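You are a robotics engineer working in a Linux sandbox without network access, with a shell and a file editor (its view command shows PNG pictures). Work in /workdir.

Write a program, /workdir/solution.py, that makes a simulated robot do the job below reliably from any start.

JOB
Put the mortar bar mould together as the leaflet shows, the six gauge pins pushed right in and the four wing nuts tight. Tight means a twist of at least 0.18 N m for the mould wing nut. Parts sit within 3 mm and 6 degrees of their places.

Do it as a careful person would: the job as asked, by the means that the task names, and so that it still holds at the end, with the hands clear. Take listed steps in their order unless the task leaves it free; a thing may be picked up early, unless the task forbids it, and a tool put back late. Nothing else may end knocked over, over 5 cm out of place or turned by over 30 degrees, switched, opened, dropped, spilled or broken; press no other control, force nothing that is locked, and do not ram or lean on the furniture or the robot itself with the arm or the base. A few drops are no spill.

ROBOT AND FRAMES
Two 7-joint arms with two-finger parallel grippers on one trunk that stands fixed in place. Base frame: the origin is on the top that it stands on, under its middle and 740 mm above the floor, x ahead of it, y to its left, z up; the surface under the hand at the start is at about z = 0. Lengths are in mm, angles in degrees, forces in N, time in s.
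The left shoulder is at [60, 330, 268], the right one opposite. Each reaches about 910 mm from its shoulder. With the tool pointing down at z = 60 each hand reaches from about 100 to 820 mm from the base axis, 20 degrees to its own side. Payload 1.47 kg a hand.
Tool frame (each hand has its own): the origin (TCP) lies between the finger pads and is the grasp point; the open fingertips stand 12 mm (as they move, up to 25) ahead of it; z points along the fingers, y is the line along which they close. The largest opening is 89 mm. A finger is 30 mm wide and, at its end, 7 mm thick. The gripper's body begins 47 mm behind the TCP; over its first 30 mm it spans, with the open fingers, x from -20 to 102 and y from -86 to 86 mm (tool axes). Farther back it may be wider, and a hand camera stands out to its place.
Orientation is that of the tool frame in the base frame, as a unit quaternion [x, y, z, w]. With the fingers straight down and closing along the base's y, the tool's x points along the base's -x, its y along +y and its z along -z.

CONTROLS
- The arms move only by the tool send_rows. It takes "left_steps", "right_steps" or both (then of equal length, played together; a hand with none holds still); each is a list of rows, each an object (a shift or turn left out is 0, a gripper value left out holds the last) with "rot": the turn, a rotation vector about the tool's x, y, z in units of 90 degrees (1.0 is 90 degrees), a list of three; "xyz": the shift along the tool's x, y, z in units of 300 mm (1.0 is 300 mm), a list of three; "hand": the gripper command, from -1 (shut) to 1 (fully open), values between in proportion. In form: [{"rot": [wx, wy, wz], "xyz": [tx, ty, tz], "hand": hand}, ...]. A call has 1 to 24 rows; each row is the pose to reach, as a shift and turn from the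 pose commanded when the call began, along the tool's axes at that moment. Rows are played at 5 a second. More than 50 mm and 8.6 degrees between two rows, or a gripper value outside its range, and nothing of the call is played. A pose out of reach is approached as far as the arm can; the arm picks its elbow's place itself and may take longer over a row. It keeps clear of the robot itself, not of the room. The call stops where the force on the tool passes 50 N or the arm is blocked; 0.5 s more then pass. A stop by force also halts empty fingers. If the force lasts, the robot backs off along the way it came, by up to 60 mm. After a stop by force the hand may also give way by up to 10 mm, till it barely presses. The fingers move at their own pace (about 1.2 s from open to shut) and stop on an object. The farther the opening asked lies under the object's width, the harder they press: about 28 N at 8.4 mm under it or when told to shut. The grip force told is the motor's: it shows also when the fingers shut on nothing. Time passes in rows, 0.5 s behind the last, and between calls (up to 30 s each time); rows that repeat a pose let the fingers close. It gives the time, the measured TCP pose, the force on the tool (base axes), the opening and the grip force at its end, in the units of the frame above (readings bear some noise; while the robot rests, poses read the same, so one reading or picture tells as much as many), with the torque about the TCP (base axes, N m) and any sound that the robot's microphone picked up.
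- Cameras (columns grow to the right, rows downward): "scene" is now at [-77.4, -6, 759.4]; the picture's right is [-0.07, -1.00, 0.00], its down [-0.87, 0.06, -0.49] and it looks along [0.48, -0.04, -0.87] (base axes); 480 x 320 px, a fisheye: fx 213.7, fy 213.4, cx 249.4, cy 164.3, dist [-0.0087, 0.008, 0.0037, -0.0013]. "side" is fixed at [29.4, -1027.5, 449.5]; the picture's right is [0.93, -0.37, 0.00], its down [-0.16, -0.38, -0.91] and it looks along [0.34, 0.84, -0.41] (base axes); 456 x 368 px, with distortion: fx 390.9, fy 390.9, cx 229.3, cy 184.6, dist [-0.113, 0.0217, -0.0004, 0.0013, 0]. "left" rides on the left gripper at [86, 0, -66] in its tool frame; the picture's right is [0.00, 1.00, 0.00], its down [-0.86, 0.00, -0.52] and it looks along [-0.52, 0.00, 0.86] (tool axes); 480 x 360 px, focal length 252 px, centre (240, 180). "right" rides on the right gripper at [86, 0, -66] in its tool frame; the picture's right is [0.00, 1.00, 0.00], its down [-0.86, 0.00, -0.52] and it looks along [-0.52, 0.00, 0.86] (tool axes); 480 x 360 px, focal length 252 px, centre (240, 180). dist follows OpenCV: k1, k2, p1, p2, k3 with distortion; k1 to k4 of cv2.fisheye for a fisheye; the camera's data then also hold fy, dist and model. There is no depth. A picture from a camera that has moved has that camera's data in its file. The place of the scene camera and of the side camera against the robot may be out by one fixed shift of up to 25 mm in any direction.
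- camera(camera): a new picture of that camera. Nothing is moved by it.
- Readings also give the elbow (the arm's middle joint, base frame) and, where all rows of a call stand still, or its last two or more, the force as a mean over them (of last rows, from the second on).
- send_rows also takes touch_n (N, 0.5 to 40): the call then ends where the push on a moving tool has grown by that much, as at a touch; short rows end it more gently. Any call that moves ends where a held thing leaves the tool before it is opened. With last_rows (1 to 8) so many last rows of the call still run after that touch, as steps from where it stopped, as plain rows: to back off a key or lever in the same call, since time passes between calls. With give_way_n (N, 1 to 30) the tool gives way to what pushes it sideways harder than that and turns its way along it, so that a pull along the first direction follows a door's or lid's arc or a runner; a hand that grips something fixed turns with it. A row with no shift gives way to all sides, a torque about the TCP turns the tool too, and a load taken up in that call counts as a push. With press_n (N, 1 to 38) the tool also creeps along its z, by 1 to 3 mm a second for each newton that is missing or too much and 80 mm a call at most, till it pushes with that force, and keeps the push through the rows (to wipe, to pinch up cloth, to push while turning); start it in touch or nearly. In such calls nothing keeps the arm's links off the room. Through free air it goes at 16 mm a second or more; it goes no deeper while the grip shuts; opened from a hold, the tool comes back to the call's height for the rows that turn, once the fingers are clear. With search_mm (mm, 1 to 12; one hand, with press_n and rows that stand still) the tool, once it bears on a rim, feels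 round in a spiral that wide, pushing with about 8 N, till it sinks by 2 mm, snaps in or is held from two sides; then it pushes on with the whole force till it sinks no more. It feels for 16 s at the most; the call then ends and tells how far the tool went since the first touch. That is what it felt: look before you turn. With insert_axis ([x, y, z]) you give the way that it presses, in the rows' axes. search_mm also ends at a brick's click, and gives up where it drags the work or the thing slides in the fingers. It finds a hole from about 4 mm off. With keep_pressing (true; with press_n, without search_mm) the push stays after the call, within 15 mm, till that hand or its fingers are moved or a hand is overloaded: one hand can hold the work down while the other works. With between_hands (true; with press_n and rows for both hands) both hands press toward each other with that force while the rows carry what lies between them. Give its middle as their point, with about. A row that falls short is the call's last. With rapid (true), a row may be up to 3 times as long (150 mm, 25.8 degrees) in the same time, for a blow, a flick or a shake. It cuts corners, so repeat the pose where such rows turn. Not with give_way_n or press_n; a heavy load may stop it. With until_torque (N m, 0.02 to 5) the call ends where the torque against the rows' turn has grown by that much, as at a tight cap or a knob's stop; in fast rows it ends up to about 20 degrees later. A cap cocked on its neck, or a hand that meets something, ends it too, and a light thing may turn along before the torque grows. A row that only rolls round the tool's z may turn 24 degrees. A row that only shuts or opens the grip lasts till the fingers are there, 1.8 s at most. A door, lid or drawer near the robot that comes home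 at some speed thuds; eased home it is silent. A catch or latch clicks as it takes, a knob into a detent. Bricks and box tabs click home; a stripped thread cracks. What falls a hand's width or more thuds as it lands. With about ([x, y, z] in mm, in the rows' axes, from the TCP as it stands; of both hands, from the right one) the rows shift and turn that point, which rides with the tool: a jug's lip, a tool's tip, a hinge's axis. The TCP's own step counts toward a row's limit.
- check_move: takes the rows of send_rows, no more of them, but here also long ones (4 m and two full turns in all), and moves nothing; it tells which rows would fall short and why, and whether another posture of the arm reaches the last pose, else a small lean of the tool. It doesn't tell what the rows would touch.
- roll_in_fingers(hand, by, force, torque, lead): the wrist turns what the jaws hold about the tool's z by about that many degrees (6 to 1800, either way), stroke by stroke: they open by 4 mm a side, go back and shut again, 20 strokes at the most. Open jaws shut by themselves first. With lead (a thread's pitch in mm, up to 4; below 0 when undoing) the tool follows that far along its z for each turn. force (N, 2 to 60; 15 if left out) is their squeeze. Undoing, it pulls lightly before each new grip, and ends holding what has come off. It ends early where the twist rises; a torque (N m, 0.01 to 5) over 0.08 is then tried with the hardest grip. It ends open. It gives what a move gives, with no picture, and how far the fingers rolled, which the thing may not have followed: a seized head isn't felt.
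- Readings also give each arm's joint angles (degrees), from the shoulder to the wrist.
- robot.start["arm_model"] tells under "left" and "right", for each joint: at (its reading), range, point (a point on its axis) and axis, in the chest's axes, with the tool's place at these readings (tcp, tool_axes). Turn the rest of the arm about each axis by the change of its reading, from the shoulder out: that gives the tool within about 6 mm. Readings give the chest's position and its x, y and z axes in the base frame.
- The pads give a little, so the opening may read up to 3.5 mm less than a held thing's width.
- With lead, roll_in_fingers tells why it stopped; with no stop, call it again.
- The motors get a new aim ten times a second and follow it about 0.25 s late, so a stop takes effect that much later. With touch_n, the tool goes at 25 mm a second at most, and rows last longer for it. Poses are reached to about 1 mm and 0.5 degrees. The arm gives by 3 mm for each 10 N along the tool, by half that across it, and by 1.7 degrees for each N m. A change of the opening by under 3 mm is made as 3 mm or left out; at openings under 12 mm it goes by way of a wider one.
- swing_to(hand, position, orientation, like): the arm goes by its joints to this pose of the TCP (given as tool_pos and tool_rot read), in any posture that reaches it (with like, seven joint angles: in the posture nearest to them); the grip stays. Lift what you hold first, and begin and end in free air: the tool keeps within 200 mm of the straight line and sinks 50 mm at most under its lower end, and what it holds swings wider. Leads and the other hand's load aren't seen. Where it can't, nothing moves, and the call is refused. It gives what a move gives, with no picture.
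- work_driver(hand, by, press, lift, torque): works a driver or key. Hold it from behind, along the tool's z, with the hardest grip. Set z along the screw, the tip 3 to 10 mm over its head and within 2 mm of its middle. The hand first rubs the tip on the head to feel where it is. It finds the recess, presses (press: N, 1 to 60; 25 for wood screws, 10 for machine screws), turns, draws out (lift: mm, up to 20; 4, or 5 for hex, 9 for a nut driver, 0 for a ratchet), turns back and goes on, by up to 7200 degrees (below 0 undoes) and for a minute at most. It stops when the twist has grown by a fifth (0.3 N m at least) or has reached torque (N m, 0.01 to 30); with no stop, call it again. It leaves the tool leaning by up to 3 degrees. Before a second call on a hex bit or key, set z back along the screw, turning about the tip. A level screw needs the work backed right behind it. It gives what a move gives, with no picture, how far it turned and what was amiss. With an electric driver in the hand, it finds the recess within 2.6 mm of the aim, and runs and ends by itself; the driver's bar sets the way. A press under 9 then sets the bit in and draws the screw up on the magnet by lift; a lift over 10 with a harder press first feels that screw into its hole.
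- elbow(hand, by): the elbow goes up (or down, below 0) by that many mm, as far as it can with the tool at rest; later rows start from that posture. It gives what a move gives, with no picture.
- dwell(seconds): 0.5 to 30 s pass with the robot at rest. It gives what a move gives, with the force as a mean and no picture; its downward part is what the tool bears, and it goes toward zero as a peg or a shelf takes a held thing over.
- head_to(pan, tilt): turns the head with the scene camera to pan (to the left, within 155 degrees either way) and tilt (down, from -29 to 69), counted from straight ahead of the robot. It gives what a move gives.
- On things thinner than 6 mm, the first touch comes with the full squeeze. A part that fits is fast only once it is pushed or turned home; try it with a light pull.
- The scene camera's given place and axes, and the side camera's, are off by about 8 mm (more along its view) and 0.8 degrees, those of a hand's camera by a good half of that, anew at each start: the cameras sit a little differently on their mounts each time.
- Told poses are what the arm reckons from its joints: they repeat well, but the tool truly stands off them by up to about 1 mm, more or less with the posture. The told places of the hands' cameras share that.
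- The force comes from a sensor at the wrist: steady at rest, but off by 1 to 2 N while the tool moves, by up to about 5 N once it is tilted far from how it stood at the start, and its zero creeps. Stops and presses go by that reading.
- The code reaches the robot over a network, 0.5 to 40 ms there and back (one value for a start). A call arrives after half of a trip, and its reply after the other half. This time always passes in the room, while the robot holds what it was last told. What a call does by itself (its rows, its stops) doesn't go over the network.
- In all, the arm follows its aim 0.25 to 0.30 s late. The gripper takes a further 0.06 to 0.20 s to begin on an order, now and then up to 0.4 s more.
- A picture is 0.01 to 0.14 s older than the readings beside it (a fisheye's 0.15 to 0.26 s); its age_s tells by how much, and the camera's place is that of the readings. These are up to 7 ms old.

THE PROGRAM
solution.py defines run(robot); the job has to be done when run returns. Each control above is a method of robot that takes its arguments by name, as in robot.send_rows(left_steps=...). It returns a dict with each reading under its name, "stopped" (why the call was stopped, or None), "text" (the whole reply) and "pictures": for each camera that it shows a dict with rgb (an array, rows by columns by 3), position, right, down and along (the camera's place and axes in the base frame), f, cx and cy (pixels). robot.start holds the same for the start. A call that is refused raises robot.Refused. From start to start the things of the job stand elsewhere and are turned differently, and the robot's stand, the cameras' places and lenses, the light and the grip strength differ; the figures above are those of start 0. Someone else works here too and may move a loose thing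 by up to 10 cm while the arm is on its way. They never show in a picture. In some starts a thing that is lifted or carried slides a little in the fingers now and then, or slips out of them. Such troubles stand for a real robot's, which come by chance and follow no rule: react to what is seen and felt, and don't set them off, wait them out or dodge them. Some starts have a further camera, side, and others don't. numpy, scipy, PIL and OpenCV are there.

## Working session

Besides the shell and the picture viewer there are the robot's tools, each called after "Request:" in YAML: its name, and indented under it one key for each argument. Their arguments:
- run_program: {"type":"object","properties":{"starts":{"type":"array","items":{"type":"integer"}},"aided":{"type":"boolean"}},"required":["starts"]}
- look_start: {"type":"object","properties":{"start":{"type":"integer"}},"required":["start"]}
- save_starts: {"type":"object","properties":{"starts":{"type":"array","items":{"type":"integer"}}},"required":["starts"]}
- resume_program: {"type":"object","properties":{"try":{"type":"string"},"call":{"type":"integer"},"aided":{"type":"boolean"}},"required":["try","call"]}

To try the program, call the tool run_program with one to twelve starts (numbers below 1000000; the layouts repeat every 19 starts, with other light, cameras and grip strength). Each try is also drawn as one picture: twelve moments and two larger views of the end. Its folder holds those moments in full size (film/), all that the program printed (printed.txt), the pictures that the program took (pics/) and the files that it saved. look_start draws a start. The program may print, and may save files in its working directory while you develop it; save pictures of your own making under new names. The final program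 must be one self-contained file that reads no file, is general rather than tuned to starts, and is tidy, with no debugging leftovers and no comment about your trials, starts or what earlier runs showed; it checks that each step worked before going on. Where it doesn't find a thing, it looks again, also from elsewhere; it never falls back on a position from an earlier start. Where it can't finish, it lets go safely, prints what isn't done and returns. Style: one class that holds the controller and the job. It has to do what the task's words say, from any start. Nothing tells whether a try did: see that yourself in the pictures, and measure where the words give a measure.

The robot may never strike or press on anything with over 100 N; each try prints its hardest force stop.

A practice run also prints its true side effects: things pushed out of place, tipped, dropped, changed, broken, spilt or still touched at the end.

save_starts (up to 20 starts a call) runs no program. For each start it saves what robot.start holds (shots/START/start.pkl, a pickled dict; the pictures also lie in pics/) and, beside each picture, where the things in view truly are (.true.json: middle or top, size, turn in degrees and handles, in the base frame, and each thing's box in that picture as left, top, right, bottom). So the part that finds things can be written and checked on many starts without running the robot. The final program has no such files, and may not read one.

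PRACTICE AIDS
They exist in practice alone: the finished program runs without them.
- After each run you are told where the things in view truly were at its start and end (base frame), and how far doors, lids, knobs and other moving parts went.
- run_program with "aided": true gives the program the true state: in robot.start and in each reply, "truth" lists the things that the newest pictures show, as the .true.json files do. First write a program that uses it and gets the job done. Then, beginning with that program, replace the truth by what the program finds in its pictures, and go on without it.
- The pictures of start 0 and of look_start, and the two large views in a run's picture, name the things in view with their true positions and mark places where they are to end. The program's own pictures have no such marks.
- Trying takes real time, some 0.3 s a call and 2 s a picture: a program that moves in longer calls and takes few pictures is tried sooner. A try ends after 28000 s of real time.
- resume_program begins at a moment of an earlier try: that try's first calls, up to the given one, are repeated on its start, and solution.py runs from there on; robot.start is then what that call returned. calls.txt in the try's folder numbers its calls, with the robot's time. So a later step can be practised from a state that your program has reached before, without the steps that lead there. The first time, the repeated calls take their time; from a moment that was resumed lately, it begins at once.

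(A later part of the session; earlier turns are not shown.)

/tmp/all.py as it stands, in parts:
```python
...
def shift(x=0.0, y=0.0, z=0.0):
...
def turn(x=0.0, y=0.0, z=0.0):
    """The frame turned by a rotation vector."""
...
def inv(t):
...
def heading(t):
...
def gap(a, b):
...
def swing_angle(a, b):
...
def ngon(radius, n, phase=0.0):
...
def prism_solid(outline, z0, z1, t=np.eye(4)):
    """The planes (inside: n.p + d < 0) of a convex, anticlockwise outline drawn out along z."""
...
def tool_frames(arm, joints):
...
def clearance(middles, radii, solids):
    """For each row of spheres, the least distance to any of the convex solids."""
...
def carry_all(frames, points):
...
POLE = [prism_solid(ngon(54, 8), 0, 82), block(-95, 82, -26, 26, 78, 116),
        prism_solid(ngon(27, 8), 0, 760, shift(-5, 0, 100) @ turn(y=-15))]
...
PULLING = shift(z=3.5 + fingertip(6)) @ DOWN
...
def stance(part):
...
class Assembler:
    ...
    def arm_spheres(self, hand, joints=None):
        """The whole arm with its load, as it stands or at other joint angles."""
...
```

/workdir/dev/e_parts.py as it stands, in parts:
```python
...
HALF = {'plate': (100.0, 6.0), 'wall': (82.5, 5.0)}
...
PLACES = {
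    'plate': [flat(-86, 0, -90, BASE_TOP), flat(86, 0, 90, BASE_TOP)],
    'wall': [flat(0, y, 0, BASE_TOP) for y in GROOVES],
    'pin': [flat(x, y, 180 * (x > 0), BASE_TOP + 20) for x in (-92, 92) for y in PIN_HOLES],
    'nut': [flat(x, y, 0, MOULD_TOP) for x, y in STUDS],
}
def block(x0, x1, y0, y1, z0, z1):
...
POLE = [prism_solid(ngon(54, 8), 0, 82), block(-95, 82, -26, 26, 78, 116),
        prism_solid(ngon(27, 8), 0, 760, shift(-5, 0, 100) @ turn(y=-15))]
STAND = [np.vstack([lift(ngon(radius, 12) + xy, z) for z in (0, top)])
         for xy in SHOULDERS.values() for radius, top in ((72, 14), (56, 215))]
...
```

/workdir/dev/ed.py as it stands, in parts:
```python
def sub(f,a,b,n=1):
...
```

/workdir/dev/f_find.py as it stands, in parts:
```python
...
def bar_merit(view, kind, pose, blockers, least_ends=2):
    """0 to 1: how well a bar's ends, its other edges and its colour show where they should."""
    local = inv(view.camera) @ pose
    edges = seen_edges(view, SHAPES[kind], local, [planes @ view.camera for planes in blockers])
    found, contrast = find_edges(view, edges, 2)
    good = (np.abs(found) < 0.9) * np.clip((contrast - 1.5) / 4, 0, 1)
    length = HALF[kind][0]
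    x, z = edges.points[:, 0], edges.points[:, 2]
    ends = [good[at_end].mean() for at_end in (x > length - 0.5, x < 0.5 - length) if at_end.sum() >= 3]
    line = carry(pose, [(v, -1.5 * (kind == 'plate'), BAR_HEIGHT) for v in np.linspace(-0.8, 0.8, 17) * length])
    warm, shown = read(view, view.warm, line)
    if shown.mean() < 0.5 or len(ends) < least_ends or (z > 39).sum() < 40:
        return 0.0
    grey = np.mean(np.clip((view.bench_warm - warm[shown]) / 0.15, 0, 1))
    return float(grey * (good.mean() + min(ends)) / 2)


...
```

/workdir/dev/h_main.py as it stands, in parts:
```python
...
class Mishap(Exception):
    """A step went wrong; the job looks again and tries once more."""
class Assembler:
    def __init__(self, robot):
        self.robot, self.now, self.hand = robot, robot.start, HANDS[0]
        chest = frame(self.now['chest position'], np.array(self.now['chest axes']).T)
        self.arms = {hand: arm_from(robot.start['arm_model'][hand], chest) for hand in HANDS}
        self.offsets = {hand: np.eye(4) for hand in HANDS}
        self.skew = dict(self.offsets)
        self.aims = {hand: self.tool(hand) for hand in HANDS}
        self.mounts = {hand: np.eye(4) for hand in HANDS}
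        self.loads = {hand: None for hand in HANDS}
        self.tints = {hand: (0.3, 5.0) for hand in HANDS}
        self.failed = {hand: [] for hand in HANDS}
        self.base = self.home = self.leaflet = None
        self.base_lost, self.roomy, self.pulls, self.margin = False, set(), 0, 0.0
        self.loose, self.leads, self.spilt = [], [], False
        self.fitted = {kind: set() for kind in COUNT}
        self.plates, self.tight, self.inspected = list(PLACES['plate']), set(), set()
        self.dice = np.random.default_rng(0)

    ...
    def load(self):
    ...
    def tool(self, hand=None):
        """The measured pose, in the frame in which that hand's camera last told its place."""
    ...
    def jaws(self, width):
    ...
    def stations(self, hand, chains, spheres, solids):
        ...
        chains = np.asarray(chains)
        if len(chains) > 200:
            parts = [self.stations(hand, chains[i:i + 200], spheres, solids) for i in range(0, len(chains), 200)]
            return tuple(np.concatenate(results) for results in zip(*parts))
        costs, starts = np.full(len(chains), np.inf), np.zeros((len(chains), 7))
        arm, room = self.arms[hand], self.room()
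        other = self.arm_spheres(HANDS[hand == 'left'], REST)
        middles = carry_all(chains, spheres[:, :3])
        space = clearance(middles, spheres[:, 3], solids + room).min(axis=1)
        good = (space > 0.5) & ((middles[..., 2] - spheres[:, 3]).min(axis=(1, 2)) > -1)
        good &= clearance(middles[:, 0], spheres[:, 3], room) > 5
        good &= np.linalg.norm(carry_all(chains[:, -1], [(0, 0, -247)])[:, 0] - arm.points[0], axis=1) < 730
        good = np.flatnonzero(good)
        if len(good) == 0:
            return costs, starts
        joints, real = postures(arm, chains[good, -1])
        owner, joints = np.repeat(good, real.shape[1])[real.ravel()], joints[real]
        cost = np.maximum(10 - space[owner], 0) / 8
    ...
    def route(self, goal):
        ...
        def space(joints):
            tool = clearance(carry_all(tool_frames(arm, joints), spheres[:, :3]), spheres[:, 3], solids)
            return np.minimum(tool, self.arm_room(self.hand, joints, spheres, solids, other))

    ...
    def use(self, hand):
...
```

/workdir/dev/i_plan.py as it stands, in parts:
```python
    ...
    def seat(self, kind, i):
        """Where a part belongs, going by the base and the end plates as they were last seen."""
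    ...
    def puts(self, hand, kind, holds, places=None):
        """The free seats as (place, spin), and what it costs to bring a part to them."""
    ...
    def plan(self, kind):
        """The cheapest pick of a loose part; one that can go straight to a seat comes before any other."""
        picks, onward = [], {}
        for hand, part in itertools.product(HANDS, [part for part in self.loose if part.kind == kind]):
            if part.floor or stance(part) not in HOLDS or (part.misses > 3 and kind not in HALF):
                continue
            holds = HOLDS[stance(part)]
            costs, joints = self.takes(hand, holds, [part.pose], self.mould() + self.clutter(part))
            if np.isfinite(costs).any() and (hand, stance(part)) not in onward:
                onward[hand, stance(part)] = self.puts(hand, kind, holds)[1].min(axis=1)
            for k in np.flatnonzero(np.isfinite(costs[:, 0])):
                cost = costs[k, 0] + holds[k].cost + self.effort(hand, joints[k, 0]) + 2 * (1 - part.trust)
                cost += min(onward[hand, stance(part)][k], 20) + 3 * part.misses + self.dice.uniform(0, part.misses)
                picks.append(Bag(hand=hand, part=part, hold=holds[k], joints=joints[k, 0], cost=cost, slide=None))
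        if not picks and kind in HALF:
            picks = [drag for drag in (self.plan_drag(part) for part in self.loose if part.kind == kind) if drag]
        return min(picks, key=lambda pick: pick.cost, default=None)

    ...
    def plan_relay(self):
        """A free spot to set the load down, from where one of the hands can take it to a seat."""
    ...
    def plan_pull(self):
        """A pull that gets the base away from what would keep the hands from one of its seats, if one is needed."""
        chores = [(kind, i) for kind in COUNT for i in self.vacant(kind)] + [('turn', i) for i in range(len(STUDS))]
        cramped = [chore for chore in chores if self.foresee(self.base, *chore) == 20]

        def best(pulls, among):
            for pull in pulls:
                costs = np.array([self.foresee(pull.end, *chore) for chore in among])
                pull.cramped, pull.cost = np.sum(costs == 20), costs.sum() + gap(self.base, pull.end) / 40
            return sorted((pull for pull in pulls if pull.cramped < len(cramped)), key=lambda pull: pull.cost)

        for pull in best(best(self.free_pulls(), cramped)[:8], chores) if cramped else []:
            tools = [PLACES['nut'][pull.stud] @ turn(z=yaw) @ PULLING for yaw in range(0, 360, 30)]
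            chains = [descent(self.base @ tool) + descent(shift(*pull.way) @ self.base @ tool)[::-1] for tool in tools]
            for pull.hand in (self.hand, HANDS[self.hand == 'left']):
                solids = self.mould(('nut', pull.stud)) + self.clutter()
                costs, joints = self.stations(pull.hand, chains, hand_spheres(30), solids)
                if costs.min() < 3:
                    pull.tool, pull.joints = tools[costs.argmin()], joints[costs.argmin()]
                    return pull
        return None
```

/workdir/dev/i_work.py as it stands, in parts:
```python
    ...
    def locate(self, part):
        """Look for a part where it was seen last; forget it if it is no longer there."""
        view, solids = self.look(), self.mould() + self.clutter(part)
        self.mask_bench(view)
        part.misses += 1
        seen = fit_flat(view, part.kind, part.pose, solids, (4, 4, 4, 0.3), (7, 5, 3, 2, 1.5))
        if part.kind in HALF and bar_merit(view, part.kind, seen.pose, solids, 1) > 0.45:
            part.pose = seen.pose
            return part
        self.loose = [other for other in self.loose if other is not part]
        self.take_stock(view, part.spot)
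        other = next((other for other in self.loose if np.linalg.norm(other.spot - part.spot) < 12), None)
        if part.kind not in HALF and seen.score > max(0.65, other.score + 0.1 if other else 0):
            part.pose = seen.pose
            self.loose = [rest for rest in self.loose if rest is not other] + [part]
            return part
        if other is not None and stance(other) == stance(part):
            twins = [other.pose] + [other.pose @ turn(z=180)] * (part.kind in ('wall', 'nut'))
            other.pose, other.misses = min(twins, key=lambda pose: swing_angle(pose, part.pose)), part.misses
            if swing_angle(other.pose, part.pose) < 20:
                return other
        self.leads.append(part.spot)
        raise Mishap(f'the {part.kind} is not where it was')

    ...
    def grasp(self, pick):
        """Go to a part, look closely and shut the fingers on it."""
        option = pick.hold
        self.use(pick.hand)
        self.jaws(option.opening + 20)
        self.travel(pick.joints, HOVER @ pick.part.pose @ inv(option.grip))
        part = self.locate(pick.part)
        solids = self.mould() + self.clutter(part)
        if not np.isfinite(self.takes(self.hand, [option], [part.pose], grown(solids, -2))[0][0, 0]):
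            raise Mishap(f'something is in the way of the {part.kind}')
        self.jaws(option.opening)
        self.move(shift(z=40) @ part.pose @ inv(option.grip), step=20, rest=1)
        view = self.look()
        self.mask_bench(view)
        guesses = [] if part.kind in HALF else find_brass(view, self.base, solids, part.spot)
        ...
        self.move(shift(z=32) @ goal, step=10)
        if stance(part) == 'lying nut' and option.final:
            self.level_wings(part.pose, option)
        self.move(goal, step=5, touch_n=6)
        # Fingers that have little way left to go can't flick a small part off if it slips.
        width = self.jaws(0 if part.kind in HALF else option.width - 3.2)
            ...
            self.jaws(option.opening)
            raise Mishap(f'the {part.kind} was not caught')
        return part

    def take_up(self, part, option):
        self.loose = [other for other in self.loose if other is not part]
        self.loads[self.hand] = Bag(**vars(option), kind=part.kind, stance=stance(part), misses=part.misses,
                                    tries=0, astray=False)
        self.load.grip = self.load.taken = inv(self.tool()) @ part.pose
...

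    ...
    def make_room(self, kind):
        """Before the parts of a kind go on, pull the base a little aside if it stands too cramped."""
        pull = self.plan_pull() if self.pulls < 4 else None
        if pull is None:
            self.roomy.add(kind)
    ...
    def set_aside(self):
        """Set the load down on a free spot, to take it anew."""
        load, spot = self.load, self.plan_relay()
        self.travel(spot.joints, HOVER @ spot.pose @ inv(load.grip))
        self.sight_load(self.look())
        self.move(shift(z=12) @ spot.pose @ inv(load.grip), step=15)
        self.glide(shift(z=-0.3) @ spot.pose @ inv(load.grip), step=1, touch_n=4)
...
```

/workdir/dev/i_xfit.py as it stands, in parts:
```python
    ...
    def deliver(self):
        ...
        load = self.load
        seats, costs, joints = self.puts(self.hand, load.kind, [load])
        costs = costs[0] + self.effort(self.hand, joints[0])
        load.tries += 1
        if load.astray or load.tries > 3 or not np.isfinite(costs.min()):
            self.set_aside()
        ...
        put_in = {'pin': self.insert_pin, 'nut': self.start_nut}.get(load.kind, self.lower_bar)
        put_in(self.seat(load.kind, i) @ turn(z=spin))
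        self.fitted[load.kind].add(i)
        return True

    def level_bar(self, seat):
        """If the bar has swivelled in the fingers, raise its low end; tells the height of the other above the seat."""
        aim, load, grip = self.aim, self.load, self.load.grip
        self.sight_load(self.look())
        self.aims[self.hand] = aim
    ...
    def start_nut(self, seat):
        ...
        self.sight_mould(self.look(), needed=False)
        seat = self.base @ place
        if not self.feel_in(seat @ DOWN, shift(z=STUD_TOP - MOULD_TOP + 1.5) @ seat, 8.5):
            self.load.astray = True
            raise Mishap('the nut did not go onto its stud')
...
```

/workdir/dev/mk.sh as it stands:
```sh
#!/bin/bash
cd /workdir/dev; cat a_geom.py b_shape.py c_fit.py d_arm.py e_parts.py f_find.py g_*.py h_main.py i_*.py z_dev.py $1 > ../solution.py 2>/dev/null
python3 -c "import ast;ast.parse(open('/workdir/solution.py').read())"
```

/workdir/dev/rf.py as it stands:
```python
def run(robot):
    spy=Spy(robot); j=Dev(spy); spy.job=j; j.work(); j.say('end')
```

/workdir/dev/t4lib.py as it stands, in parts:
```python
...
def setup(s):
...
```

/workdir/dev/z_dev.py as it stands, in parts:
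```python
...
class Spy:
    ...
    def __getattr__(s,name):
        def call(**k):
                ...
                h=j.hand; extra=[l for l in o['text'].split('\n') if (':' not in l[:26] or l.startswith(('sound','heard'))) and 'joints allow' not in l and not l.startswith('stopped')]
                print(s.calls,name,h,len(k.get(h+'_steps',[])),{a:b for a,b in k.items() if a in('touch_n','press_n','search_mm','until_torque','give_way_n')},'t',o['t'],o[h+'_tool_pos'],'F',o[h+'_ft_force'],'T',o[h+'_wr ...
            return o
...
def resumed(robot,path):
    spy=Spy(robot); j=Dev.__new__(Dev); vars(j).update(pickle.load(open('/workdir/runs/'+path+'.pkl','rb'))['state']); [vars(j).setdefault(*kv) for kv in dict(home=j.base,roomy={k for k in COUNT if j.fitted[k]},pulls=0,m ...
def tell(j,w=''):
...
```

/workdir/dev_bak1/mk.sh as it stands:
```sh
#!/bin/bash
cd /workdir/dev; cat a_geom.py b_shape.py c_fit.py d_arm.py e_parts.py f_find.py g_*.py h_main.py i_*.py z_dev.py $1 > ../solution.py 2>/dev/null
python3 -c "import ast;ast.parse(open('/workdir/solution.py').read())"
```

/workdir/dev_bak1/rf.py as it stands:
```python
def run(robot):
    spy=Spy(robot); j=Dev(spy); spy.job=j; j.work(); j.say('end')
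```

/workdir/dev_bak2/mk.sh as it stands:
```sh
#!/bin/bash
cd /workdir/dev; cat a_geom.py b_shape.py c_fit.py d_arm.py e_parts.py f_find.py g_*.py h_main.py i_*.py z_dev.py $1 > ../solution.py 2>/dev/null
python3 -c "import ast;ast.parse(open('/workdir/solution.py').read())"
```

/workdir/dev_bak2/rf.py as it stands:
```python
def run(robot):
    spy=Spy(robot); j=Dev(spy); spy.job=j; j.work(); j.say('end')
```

View /workdir/runs/040_start5/film.png

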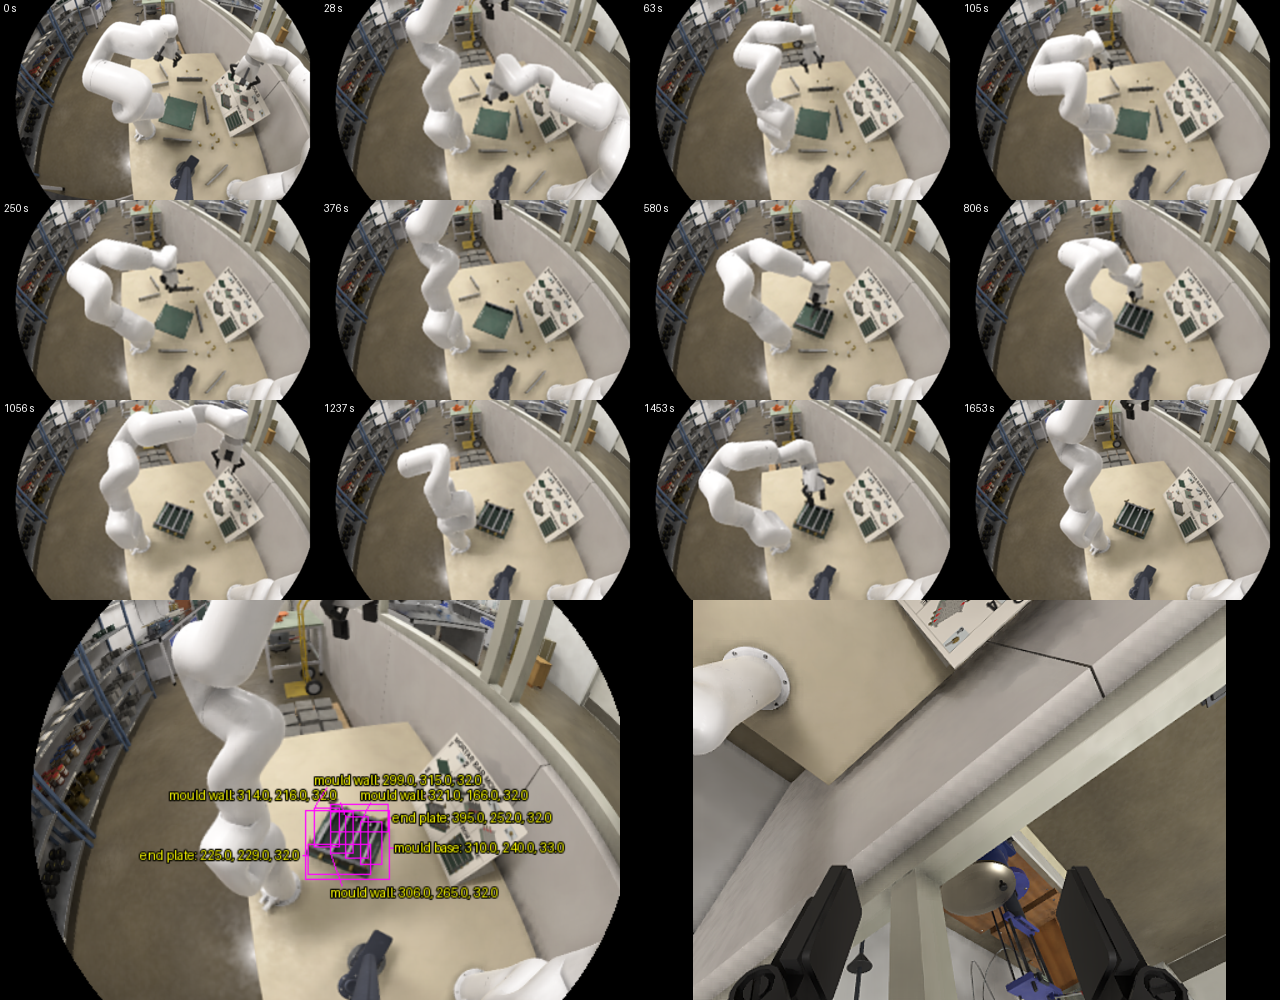

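```bash
cd /workdir/dev; cat > t30.py <<'E'
from t4lib import *
j=setup(5); arm=j.arms['left']
for q in ([59,-39,-5,116,54,87,-16],[90,-42,14,111,15,102,-15]):
    q=np.array(q,float); j.now['left_width']=88
    sp=j.arm_spheres('left',q); T=tool_frames(arm,q[None])[0]; print(T[:3].round(2))
    d=np.array([clearance(s[None,:3],s[3:],POLE) for s in sp]).ravel()
    for k in np.argsort(d)[:6]: print(sp[k].round(),d[k].round())
E
python3 t30.py; python3 -c "
from PIL import Image
import glob
f=sorted(glob.glob('/workdir/shots/*/pics/*side.png')); print(len(f))
ims=[Image.open(x).convert('RGB') for x in f[:4]]
W=Image.new('RGB',(912,736))
for i,m in enumerate(ims): W.paste(m,(456*(i%2),368*(i//2)))
W.save('/workdir/pics/s.png')"
```

```text
[[  0.42  -0.69  -0.58  79.47]
 [ -0.78   0.05  -0.63 -12.15]
 [  0.47   0.72  -0.52 572.16]]
[ 33.  -6. 596.   1.] 128.0
[ 36.  -6. 596.   4.] 129.0
[ 36.  -6. 592.   1.] 130.0
[ 41.  -0. 601.   4.] 133.0
[ 39. -12. 600.   4.] 135.0
[ 45.  -7. 604.   4.] 139.0
[[ -0.5   -0.86  -0.12 -84.93]
 [ -0.85   0.51  -0.11 103.94]
 [  0.15   0.04  -0.99 474.82]]
[-120.   38.  555.   19.] -6.0
[-104.   63.  573.   12.] 31.0
[-50.  66. 464.   1.] 54.0
[-51.  68. 465.   4.] 54.0
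[-54.  68. 464.   1.] 54.0
[-50.  69. 474.   4.] 56.0
19
```

View /workdir/pics/s.png

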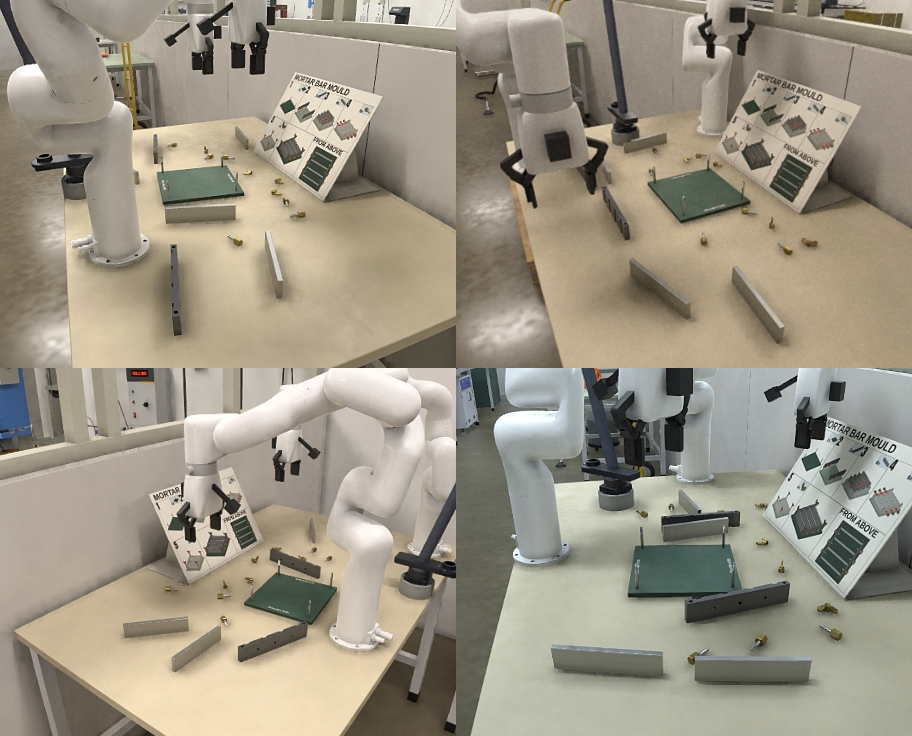

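```bash
cd /workdir/dev; awk '/^90[5-9] |^91[0-9] |^92[0-5] /' ../runs/040_start5/trace.txt | sed -E 's/F \[.*\] w / /' | cut -c1-220; grep -E "^91[5-8] " ../runs/040_start5/calls.txt; ls ../runs/040_start5 | grep -v "^v"; grep -c REFUSED ../runs/040_start*/trace.txt
```

```text
905 swing_to left 0 {} t 1592.2 [746.1, 322.6, 225.3]  88.3 0.1 q [-10, 34, 3, 78, 38, 59, -86]  
906 camera left v221 ['advance', 'fit_next', 'search']
907 swing_to left 0 {} t 1595.2 [511.1, 606.0, 225.3]  88.3 0.1 q [-44, 16, 1, 100, 30, 74, -115]  
908 swing_to left 0 {} t 1596.5 [216.3, 641.5, 225.2]  88.3 0.1 q [-63, -2, -16, 122, 22, 89, -145]  
909 camera left v222 ['advance', 'fit_next', 'search']
910 swing_to left 0 {} t 1605.5 [423.7, 446.3, 357.9]  88.3 0.1 q [-17, -18, -7, 115, 10, 84, -105]  
911 swing_to left 0 {} t 1607.9 [374.8, 152.4, 523.5]  88.3 0.1 q [30, -34, 0, 108, -2, 80, -66]  
912 swing_to left 0 {} t 1609.6 [100.9, 70.4, 694.1]  88.3 0.0 q [77, -51, 8, 101, -14, 76, -27]  
913 swing_to left 0 {} t 1612.5 [-34.5, 299.9, 821.9]  88.3 0.1 q [5, -52, -33, 89, 100, 129, -45]  
914 swing_to left 0 {} t 1614.5 [124.8, 158.8, 753.1]  88.3 0.0 q [31, -45, -19, 103, 77, 109, -30]  
915 swing_to left 0 {} t 1616.0 [79.8, -11.6, 570.6]  88.3 0.1 q [59, -39, -5, 116, 54, 87, -16]  
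916 swing_to left 0 {} t 1617.9 [-85.4, 104.1, 472.9]  88.3 0.0 q [90, -42, 14, 111, 15, 102, -15] stopped (left hand): the force on the tool passed its limit at 76 N (the readings are from 
917 swing_to left 0 {} t 1618.6 [-85.3, 105.0, 475.5]  88.3 0.1 q [90, -42, 14, 111, 15, 102, -15] stopped (left hand): the arm was blocked (arm near the robot's body); the commanded pose i 
918 swing_to left 0 {} t 1620.3 [-115.9, 130.2, 452.0]  88.3 0.1 q [92, -45, 18, 115, 18, 102, -15]  
919 swing_to left 0 {} t 1623.0 [-228.2, 156.5, 361.8]  88.3 0.0 q [117, -29, 16, 122, 22, 89, 86]  
920 swing_to left 0 {} t 1625.0 [-188.4, 118.5, 248.5]  88.3 0.1 q [141, -16, 5, 129, -9, 82, 148]  
921 camera left v223 ['advance', 'fit_next', 'search']
922 swing_to left 0 {} t 1627.6 [-116.0, 189.6, 364.9]  88.3 0.1 q [115, -45, 34, 128, -7, 102, 145]  
923 swing_to left 0 {} t 1629.6 [128.9, 76.3, 483.6]  88.3 0.1 q [94, -30, 11, 110, -34, 114, 146]  
924 swing_to left 0 {} t 1631.0 [215.5, 21.7, 224.9]  88.3 0.1 q [80, -3, -1, 122, -23, 89, 146]  
925 camera left v224 ['advance', 'fit_next', 'search']
915 1616.0 s swing_to
916 1617.9 s swing_to
917 1618.6 s swing_to
918 1620.3 s swing_to
calls.txt
film
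film.png
pics
printed.txt
solution.py
trace.txt
../runs/040_start10/trace.txt:0
../runs/040_start4/trace.txt:0
../runs/040_start5/trace.txt:0
../runs/040_start6/trace.txt:0
```

```bash
cd /workdir/dev; grep -E "camera|RETRIEVE|PICK" ../runs/040_start5/trace.txt | awk '/v143/,/v152/' | cut -c1-90; python3 v.py 040_start5 143 144 146 147 148 102
```

```text
682 camera left v143 ['advance', 'fit_next', 'search']
   # RETRIEVE nut [173. 290.  10.] 0.0 0 [682 t=1252.0 real=1835]
685 camera left v144 ['retrieve', 'look_down', 'look_at']
688 camera left v145 ['search', 'look_down', 'look_at']
690 camera left v146 ['advance', 'fit_next', 'search']
692 camera left v147 ['advance', 'fit_next', 'search']
   # PICK left lying nut [199. 377.   6.] -35 50 True 6.6
695 camera left v148 ['pick_up', 'grasp', 'locate']
699 camera left v149 ['search', 'look_down', 'look_at']
701 camera left v150 ['advance', 'fit_next', 'search']
   # RETRIEVE nut [168. 296.  10.] 0.0 0 [701 t=1277.1 real=1863]
704 camera left v151 ['retrieve', 'look_down', 'look_at']
707 camera left v152 ['search', 'look_down', 'look_at']
143 ['advance', 'fit_next', 'search'] mould 0.9 668
144 ['retrieve', 'look_down', 'look_at'] mould 0.88 689
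146 ['advance', 'fit_next', 'search'] mould 0.9 711
147 ['advance', 'fit_next', 'search'] mould 0.88 607
148 ['pick_up', 'grasp', 'locate'] mould 0.85 251
102 ['pick_up', 'pick_up', 'grasp'] mould 0.0 0
```

View /workdir/pics/s.png

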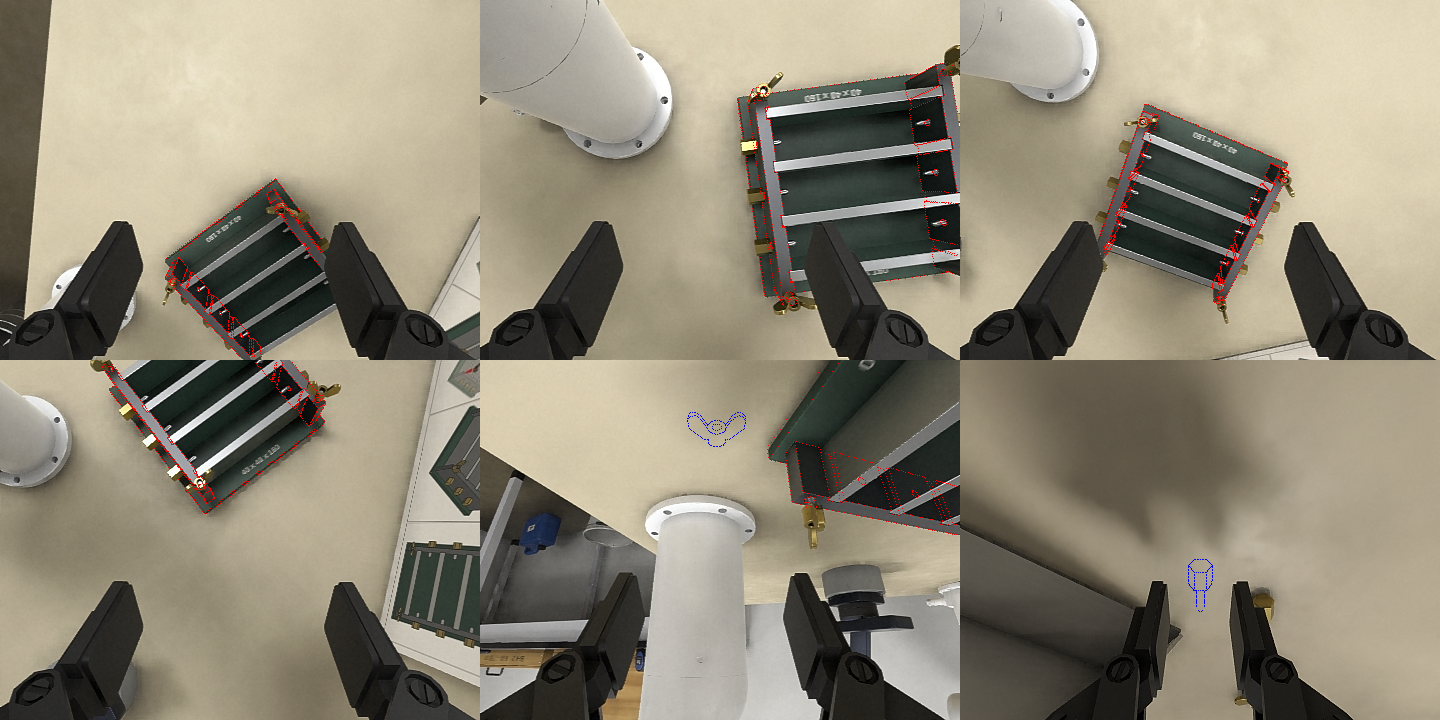

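```bash
cd /workdir/dev; python3 - <<'E'
from ed import sub
# A
sub('f_find.py','''    return float(grey * (good.mean() + min(ends)) / 2)''','''    return float(grey * (good.mean() + min(ends, default=good.mean())) / 2)''')
sub('i_work.py','bar_merit(view, part.kind, seen.pose, solids, 1) > 0.45','bar_merit(view, part.kind, seen.pose, solids, 0) > 0.45')
# B
sub('h_main.py','''        self.loose, self.leads, self.spilt = [], [], False
''','''        self.loose, self.leads, self.vain, self.spilt = [], [], [], False
''')
sub('i_plan.py','''                picks.append(Bag(hand=hand, part=part, hold=holds[k], joints=joints[k, 0], cost=cost, slide=None))
''','''                tool = part.pose @ inv(holds[k].grip)
                cost += 3 * sum(gap(tool, tried) < 12 and swing_angle(tool, tried) < 8 for tried in self.vain)
                picks.append(Bag(hand=hand, part=part, hold=holds[k], joints=joints[k, 0], cost=cost, slide=None))
''')
sub('i_work.py','''        option = pick.hold
        self.use(pick.hand)
        self.jaws(option.opening + 20)
''','''        option = pick.hold
        self.vain.append(pick.part.pose @ inv(option.grip))
        self.use(pick.hand)
        self.jaws(option.opening + 20)
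''')
sub('i_work.py','''            raise Mishap(f'the {part.kind} was not caught')
        return part
''','''            raise Mishap(f'the {part.kind} was not caught')
        self.vain.pop()
        return part
''')
# C
sub('i_plan.py','''            tools = [PLACES['nut'][pull.stud] @ turn(z=yaw) @ PULLING for yaw in range(0, 360, 30)]
''','''            # The stud would slide along the pads, so they have to face the way it goes.
            across = np.degrees(np.arctan2(pull.way[1], pull.way[0])) - heading(self.base) + 90
            tools = [PLACES['nut'][pull.stud] @ turn(z=across + yaw) @ PULLING for yaw in (0, 180, -15, 15, 165, 195)]
''')
sub('i_work.py','self.pulls < 4 else','self.pulls < 6 else')
# D
sub('i_work.py','''        self.loads[self.hand] = Bag(**vars(option), kind=part.kind, stance=stance(part), misses=part.misses,
                                    tries=0, astray=False)''','''        self.loads[self.hand] = Bag(**vars(option), meant=option, kind=part.kind, stance=stance(part),
                                    misses=part.misses, tries=0, astray=False)''')
sub('i_work.py','''        seats, costs, joints = self.puts(self.hand, load.kind, [load])
''','''        seats, costs, joints = self.puts(self.hand, load.kind, [load])
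        if not np.isfinite(costs.min()) and gap(load.grip, load.meant.grip) < 4:
            seats, costs, joints = self.puts(self.hand, load.kind, [load.meant])
''')
sub('i_work.py','''        load, spot = self.load, self.plan_relay()
''','''        load, spot = self.load, self.plan_relay()
        if spot.cost >= 20:
            self.roomy.discard(load.kind)
''')
# E
sub('e_parts.py','''        prism_solid(ngon(27, 8), 0, 760, shift(-5, 0, 100) @ turn(y=-15))]
''','''        prism_solid(ngon(27, 8), 0, 760, shift(-5, 0, 100) @ turn(y=-15)), block(-200, -45, -70, 70, 690, 850)]
BEHIND = np.array([[1.0, 0, 0, 45]])
''')
sub('h_main.py','''        space = clearance(middles, spheres[:, 3], solids + room).min(axis=1)
''','''        space = clearance(middles, spheres[:, 3], solids + room + [BEHIND]).min(axis=1)
''')
sub('h_main.py','''            tool = clearance(carry_all(tool_frames(arm, joints), spheres[:, :3]), spheres[:, 3], solids)
''','''            tool = clearance(carry_all(tool_frames(arm, joints), spheres[:, :3]), spheres[:, 3], solids + [BEHIND])
''')
# F
sub('i_work.py','''        put_in(self.seat(load.kind, i) @ turn(z=spin))
        self.fitted[load.kind].add(i)
        return True
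''','''        try:
            put_in(self.seat(load.kind, i) @ turn(z=spin))
        finally:
            # A part that slips on its way in mostly lands in its seat; the next look there tells.
            if self.load is None and (load.kind in HALF or gap(self.tool() @ load.grip, self.seat(load.kind, i)) < 30):
                self.fitted[load.kind].add(i)
        return True
''')
E
grep -n "def fit_mould" -A3 z_dev.py; sed -n 10,24p z_dev.py | cut -c1-60
```

```text
48:    def fit_mould(s,view,pose,*a):
49-        r=super().fit_mould(view,pose,*a); print('   # mould',f'{r.score:.2f}',r.count,r.x.round(2),s.err('base',r.base),file=s.robot.f,flush=True); return r
50-    def note(s,m):
51-        print('   # MISHAP',repr(m)[:150],[f.name for f in traceback.extract_tb(m.__traceback__)][3:],file=s.robot.f,flush=True)
        def call(**k):
            s.calls+=1
            try: o=getattr(s.r,name)(**k)
            except s.r.Refused as e:
                print(s.calls,name,'REFUSED',e,np.round(k.ge
            j=s.job
            if name=='camera':
                s.truth=o.get('truth'); s.n+=1
                where=[f.name for f in traceback.extract_sta
                pickle.dump(dict(picture=o['pictures'][k['ca
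                print(s.calls,'camera',k['camera'],f'v{s.n:0
            elif name!='check_move':
                h=j.hand; extra=[l for l in o['text'].split(
                print(s.calls,name,h,len(k.get(h+'_steps',[]
            return oTraceback (most recent call last):
  File "<stdin>", line 39, in <module>
  File "/workdir/dev/ed.py", line 2, in sub
    s=open(f).read(); assert s.count(a)>=1,(f,a); open(f,'w').write(s.replace(a,b) if n==0 else s.replace(a,b,n))
                             ^^^^^^^^^^^^^
AssertionError: ('i_work.py', '        seats, costs, joints = self.puts(self.hand, load.kind, [load])\n')
```

```bash
cd /workdir/dev; python3 - <<'E'
from ed import sub
sub('i_xfit.py','''        seats, costs, joints = self.puts(self.hand, load.kind, [load])
''','''        seats, costs, joints = self.puts(self.hand, load.kind, [load])
        if not np.isfinite(costs.min()) and gap(load.grip, load.meant.grip) < 4:
            seats, costs, joints = self.puts(self.hand, load.kind, [load.meant])
''')
sub('i_work.py','''        load, spot = self.load, self.plan_relay()
''','''        load, spot = self.load, self.plan_relay()
        if spot.cost >= 20:
            self.roomy.discard(load.kind)
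''')
# E
sub('e_parts.py','''        prism_solid(ngon(27, 8), 0, 760, shift(-5, 0, 100) @ turn(y=-15))]
''','''        prism_solid(ngon(27, 8), 0, 760, shift(-5, 0, 100) @ turn(y=-15)), block(-200, -45, -70, 70, 690, 850)]
BEHIND = np.array([[1.0, 0, 0, 45]])
''')
sub('h_main.py','''        space = clearance(middles, spheres[:, 3], solids + room).min(axis=1)
''','''        space = clearance(middles, spheres[:, 3], solids + room + [BEHIND]).min(axis=1)
''')
sub('h_main.py','''            tool = clearance(carry_all(tool_frames(arm, joints), spheres[:, :3]), spheres[:, 3], solids)
''','''            tool = clearance(carry_all(tool_frames(arm, joints), spheres[:, :3]), spheres[:, 3], solids + [BEHIND])
''')
# F
sub('i_xfit.py','''        put_in(self.seat(load.kind, i) @ turn(z=spin))
        self.fitted[load.kind].add(i)
        return True
''','''        try:
            put_in(self.seat(load.kind, i) @ turn(z=spin))
        finally:
            # Even a part that slips on its way in mostly lands in its seat; the next look there tells.
            if self.load is None:
                self.fitted[load.kind].add(i)
        return True
''')
sub('i_xfit.py','''        seat = self.base @ place
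''','''        seat = self.base @ place
        self.jaws(0)
''')
sub('z_dev.py','''(o['stopped'] or '')[:90],extra or \'\'''','''(o['stopped'] or '')[:90],extra or '',('DEV',np.round(np.subtract(o[h+'_joint angles'],k['like'])).astype(int).tolist()) if 'like' in k and np.abs(np.subtract(o[h+'_joint angles'],k['like'])).max()>4 else \'\'''')
sub('z_dev.py','dict(home=j.base,','dict(vain=[],home=j.base,')
sub('dbg.py','dict(home=j.base,','dict(vain=[],home=j.base,')
E
grep -n "DEV" z_dev.py | cut -c1-50; (timeout 500 python3 t4.py 9 1 3 > o1.txt 2>&1 & timeout 500 python3 t22.py 5 10 12 > o2.txt 2>&1; wait); cut -c1-250 o1.txt o2.txt
```

```text
23:                print(s.calls,name,h,len(k.get(
9 26s plL0(0,0) plL0(0,0) waR0(1,0) waL16(2,0) waL18(6,1) DRAGl(1,[  6. -40.],-6)[3] waR1(3,0) piR0(1,1) piL0(2,1) piL0(2,1) piR0(2,1) piR2(2,1) NOPICK pin [] nuR4(1,0) lyR2(2,0) lyL0(3,2) RELAY-lyL0(21,3) lyL3(3,1)
1 28s plL10(0,0) plL0(0,0) waL10(0,0) waR0(2,0) waR18(5,1) DRAGr(2,[  6. -21.],12)[1] waR1(2,0) piR0(1,1) piR0(1,1) piR0(2,1) piR2(2,1) piL4(4,1) RELAY-piL15(23,1) piL0(1,1) nuL0(1,0) lyR2(2,0) lyR0(2,1) RELAY-lyR8(22,3) lyR3(4,1)
3 11s plL10(0,0) plR10(1,0) waL0(1,0) waL0(0,0) waL10(1,0) waR10(1,0) piR0(1,1) piR0(1,1) piR0(2,1) piR0(2,1) piR0(1,1) piL0(2,1) lyL1(1,0) lyR0(2,1) lyL0(3,2) lyL1(3,2)
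5 [287. 239.] {('pin', 3): 20.0, ('turn', 2): 20.0} PULL left 0 [58.  4.  0.] [32. 16.] -13 5 [319. 255.] {} 43s
10 [286. 255.] {('pin', 1): 20.0, ('pin', 2): 20.0, ('turn', 1): 20.0} PULL left 2 [ 23. -31.   0.] [ 27. -27.] -2 10 [313. 228.] {} 31s
12 [322. 200.] {('turn', 3): 20.0} PULL right 3 [-18. -55.   0.] [ -9. -24.] 15 12 [313. 176.] {} 39s
```

```bash
cd /workdir/dev; ./mk.sh rf.py; cat > sm.sh <<'E'
#!/bin/bash
# sm.sh RUNPREFIX : mishaps of each start
for d in /workdir/runs/$1*; do echo "== $(basename $d) $(tail -1 $d/printed.txt | cut -c1-80)"; grep -E "MISHAP|PULL|FOUND|ASIDE|DRAG|RETRIEVE|HOW|REFUSED|DEV|its limit|blocked|out of reach" $d/trace.txt | sed -E "s/   # //; s/ real=[0-9]+//; s/'//g; s/ +/ /g; s/Mishap\(//; s/\[(advance|fit_next|pick_up).*, (\w+, \w+)\]/[\2]/; s/F \[.*\] w / /" | cut -c1-${W:-150} | uniq -c | sed 's/^ *//' | head -${N:-24}; done
E
chmod +x sm.sh
```

```text
(no output)
```

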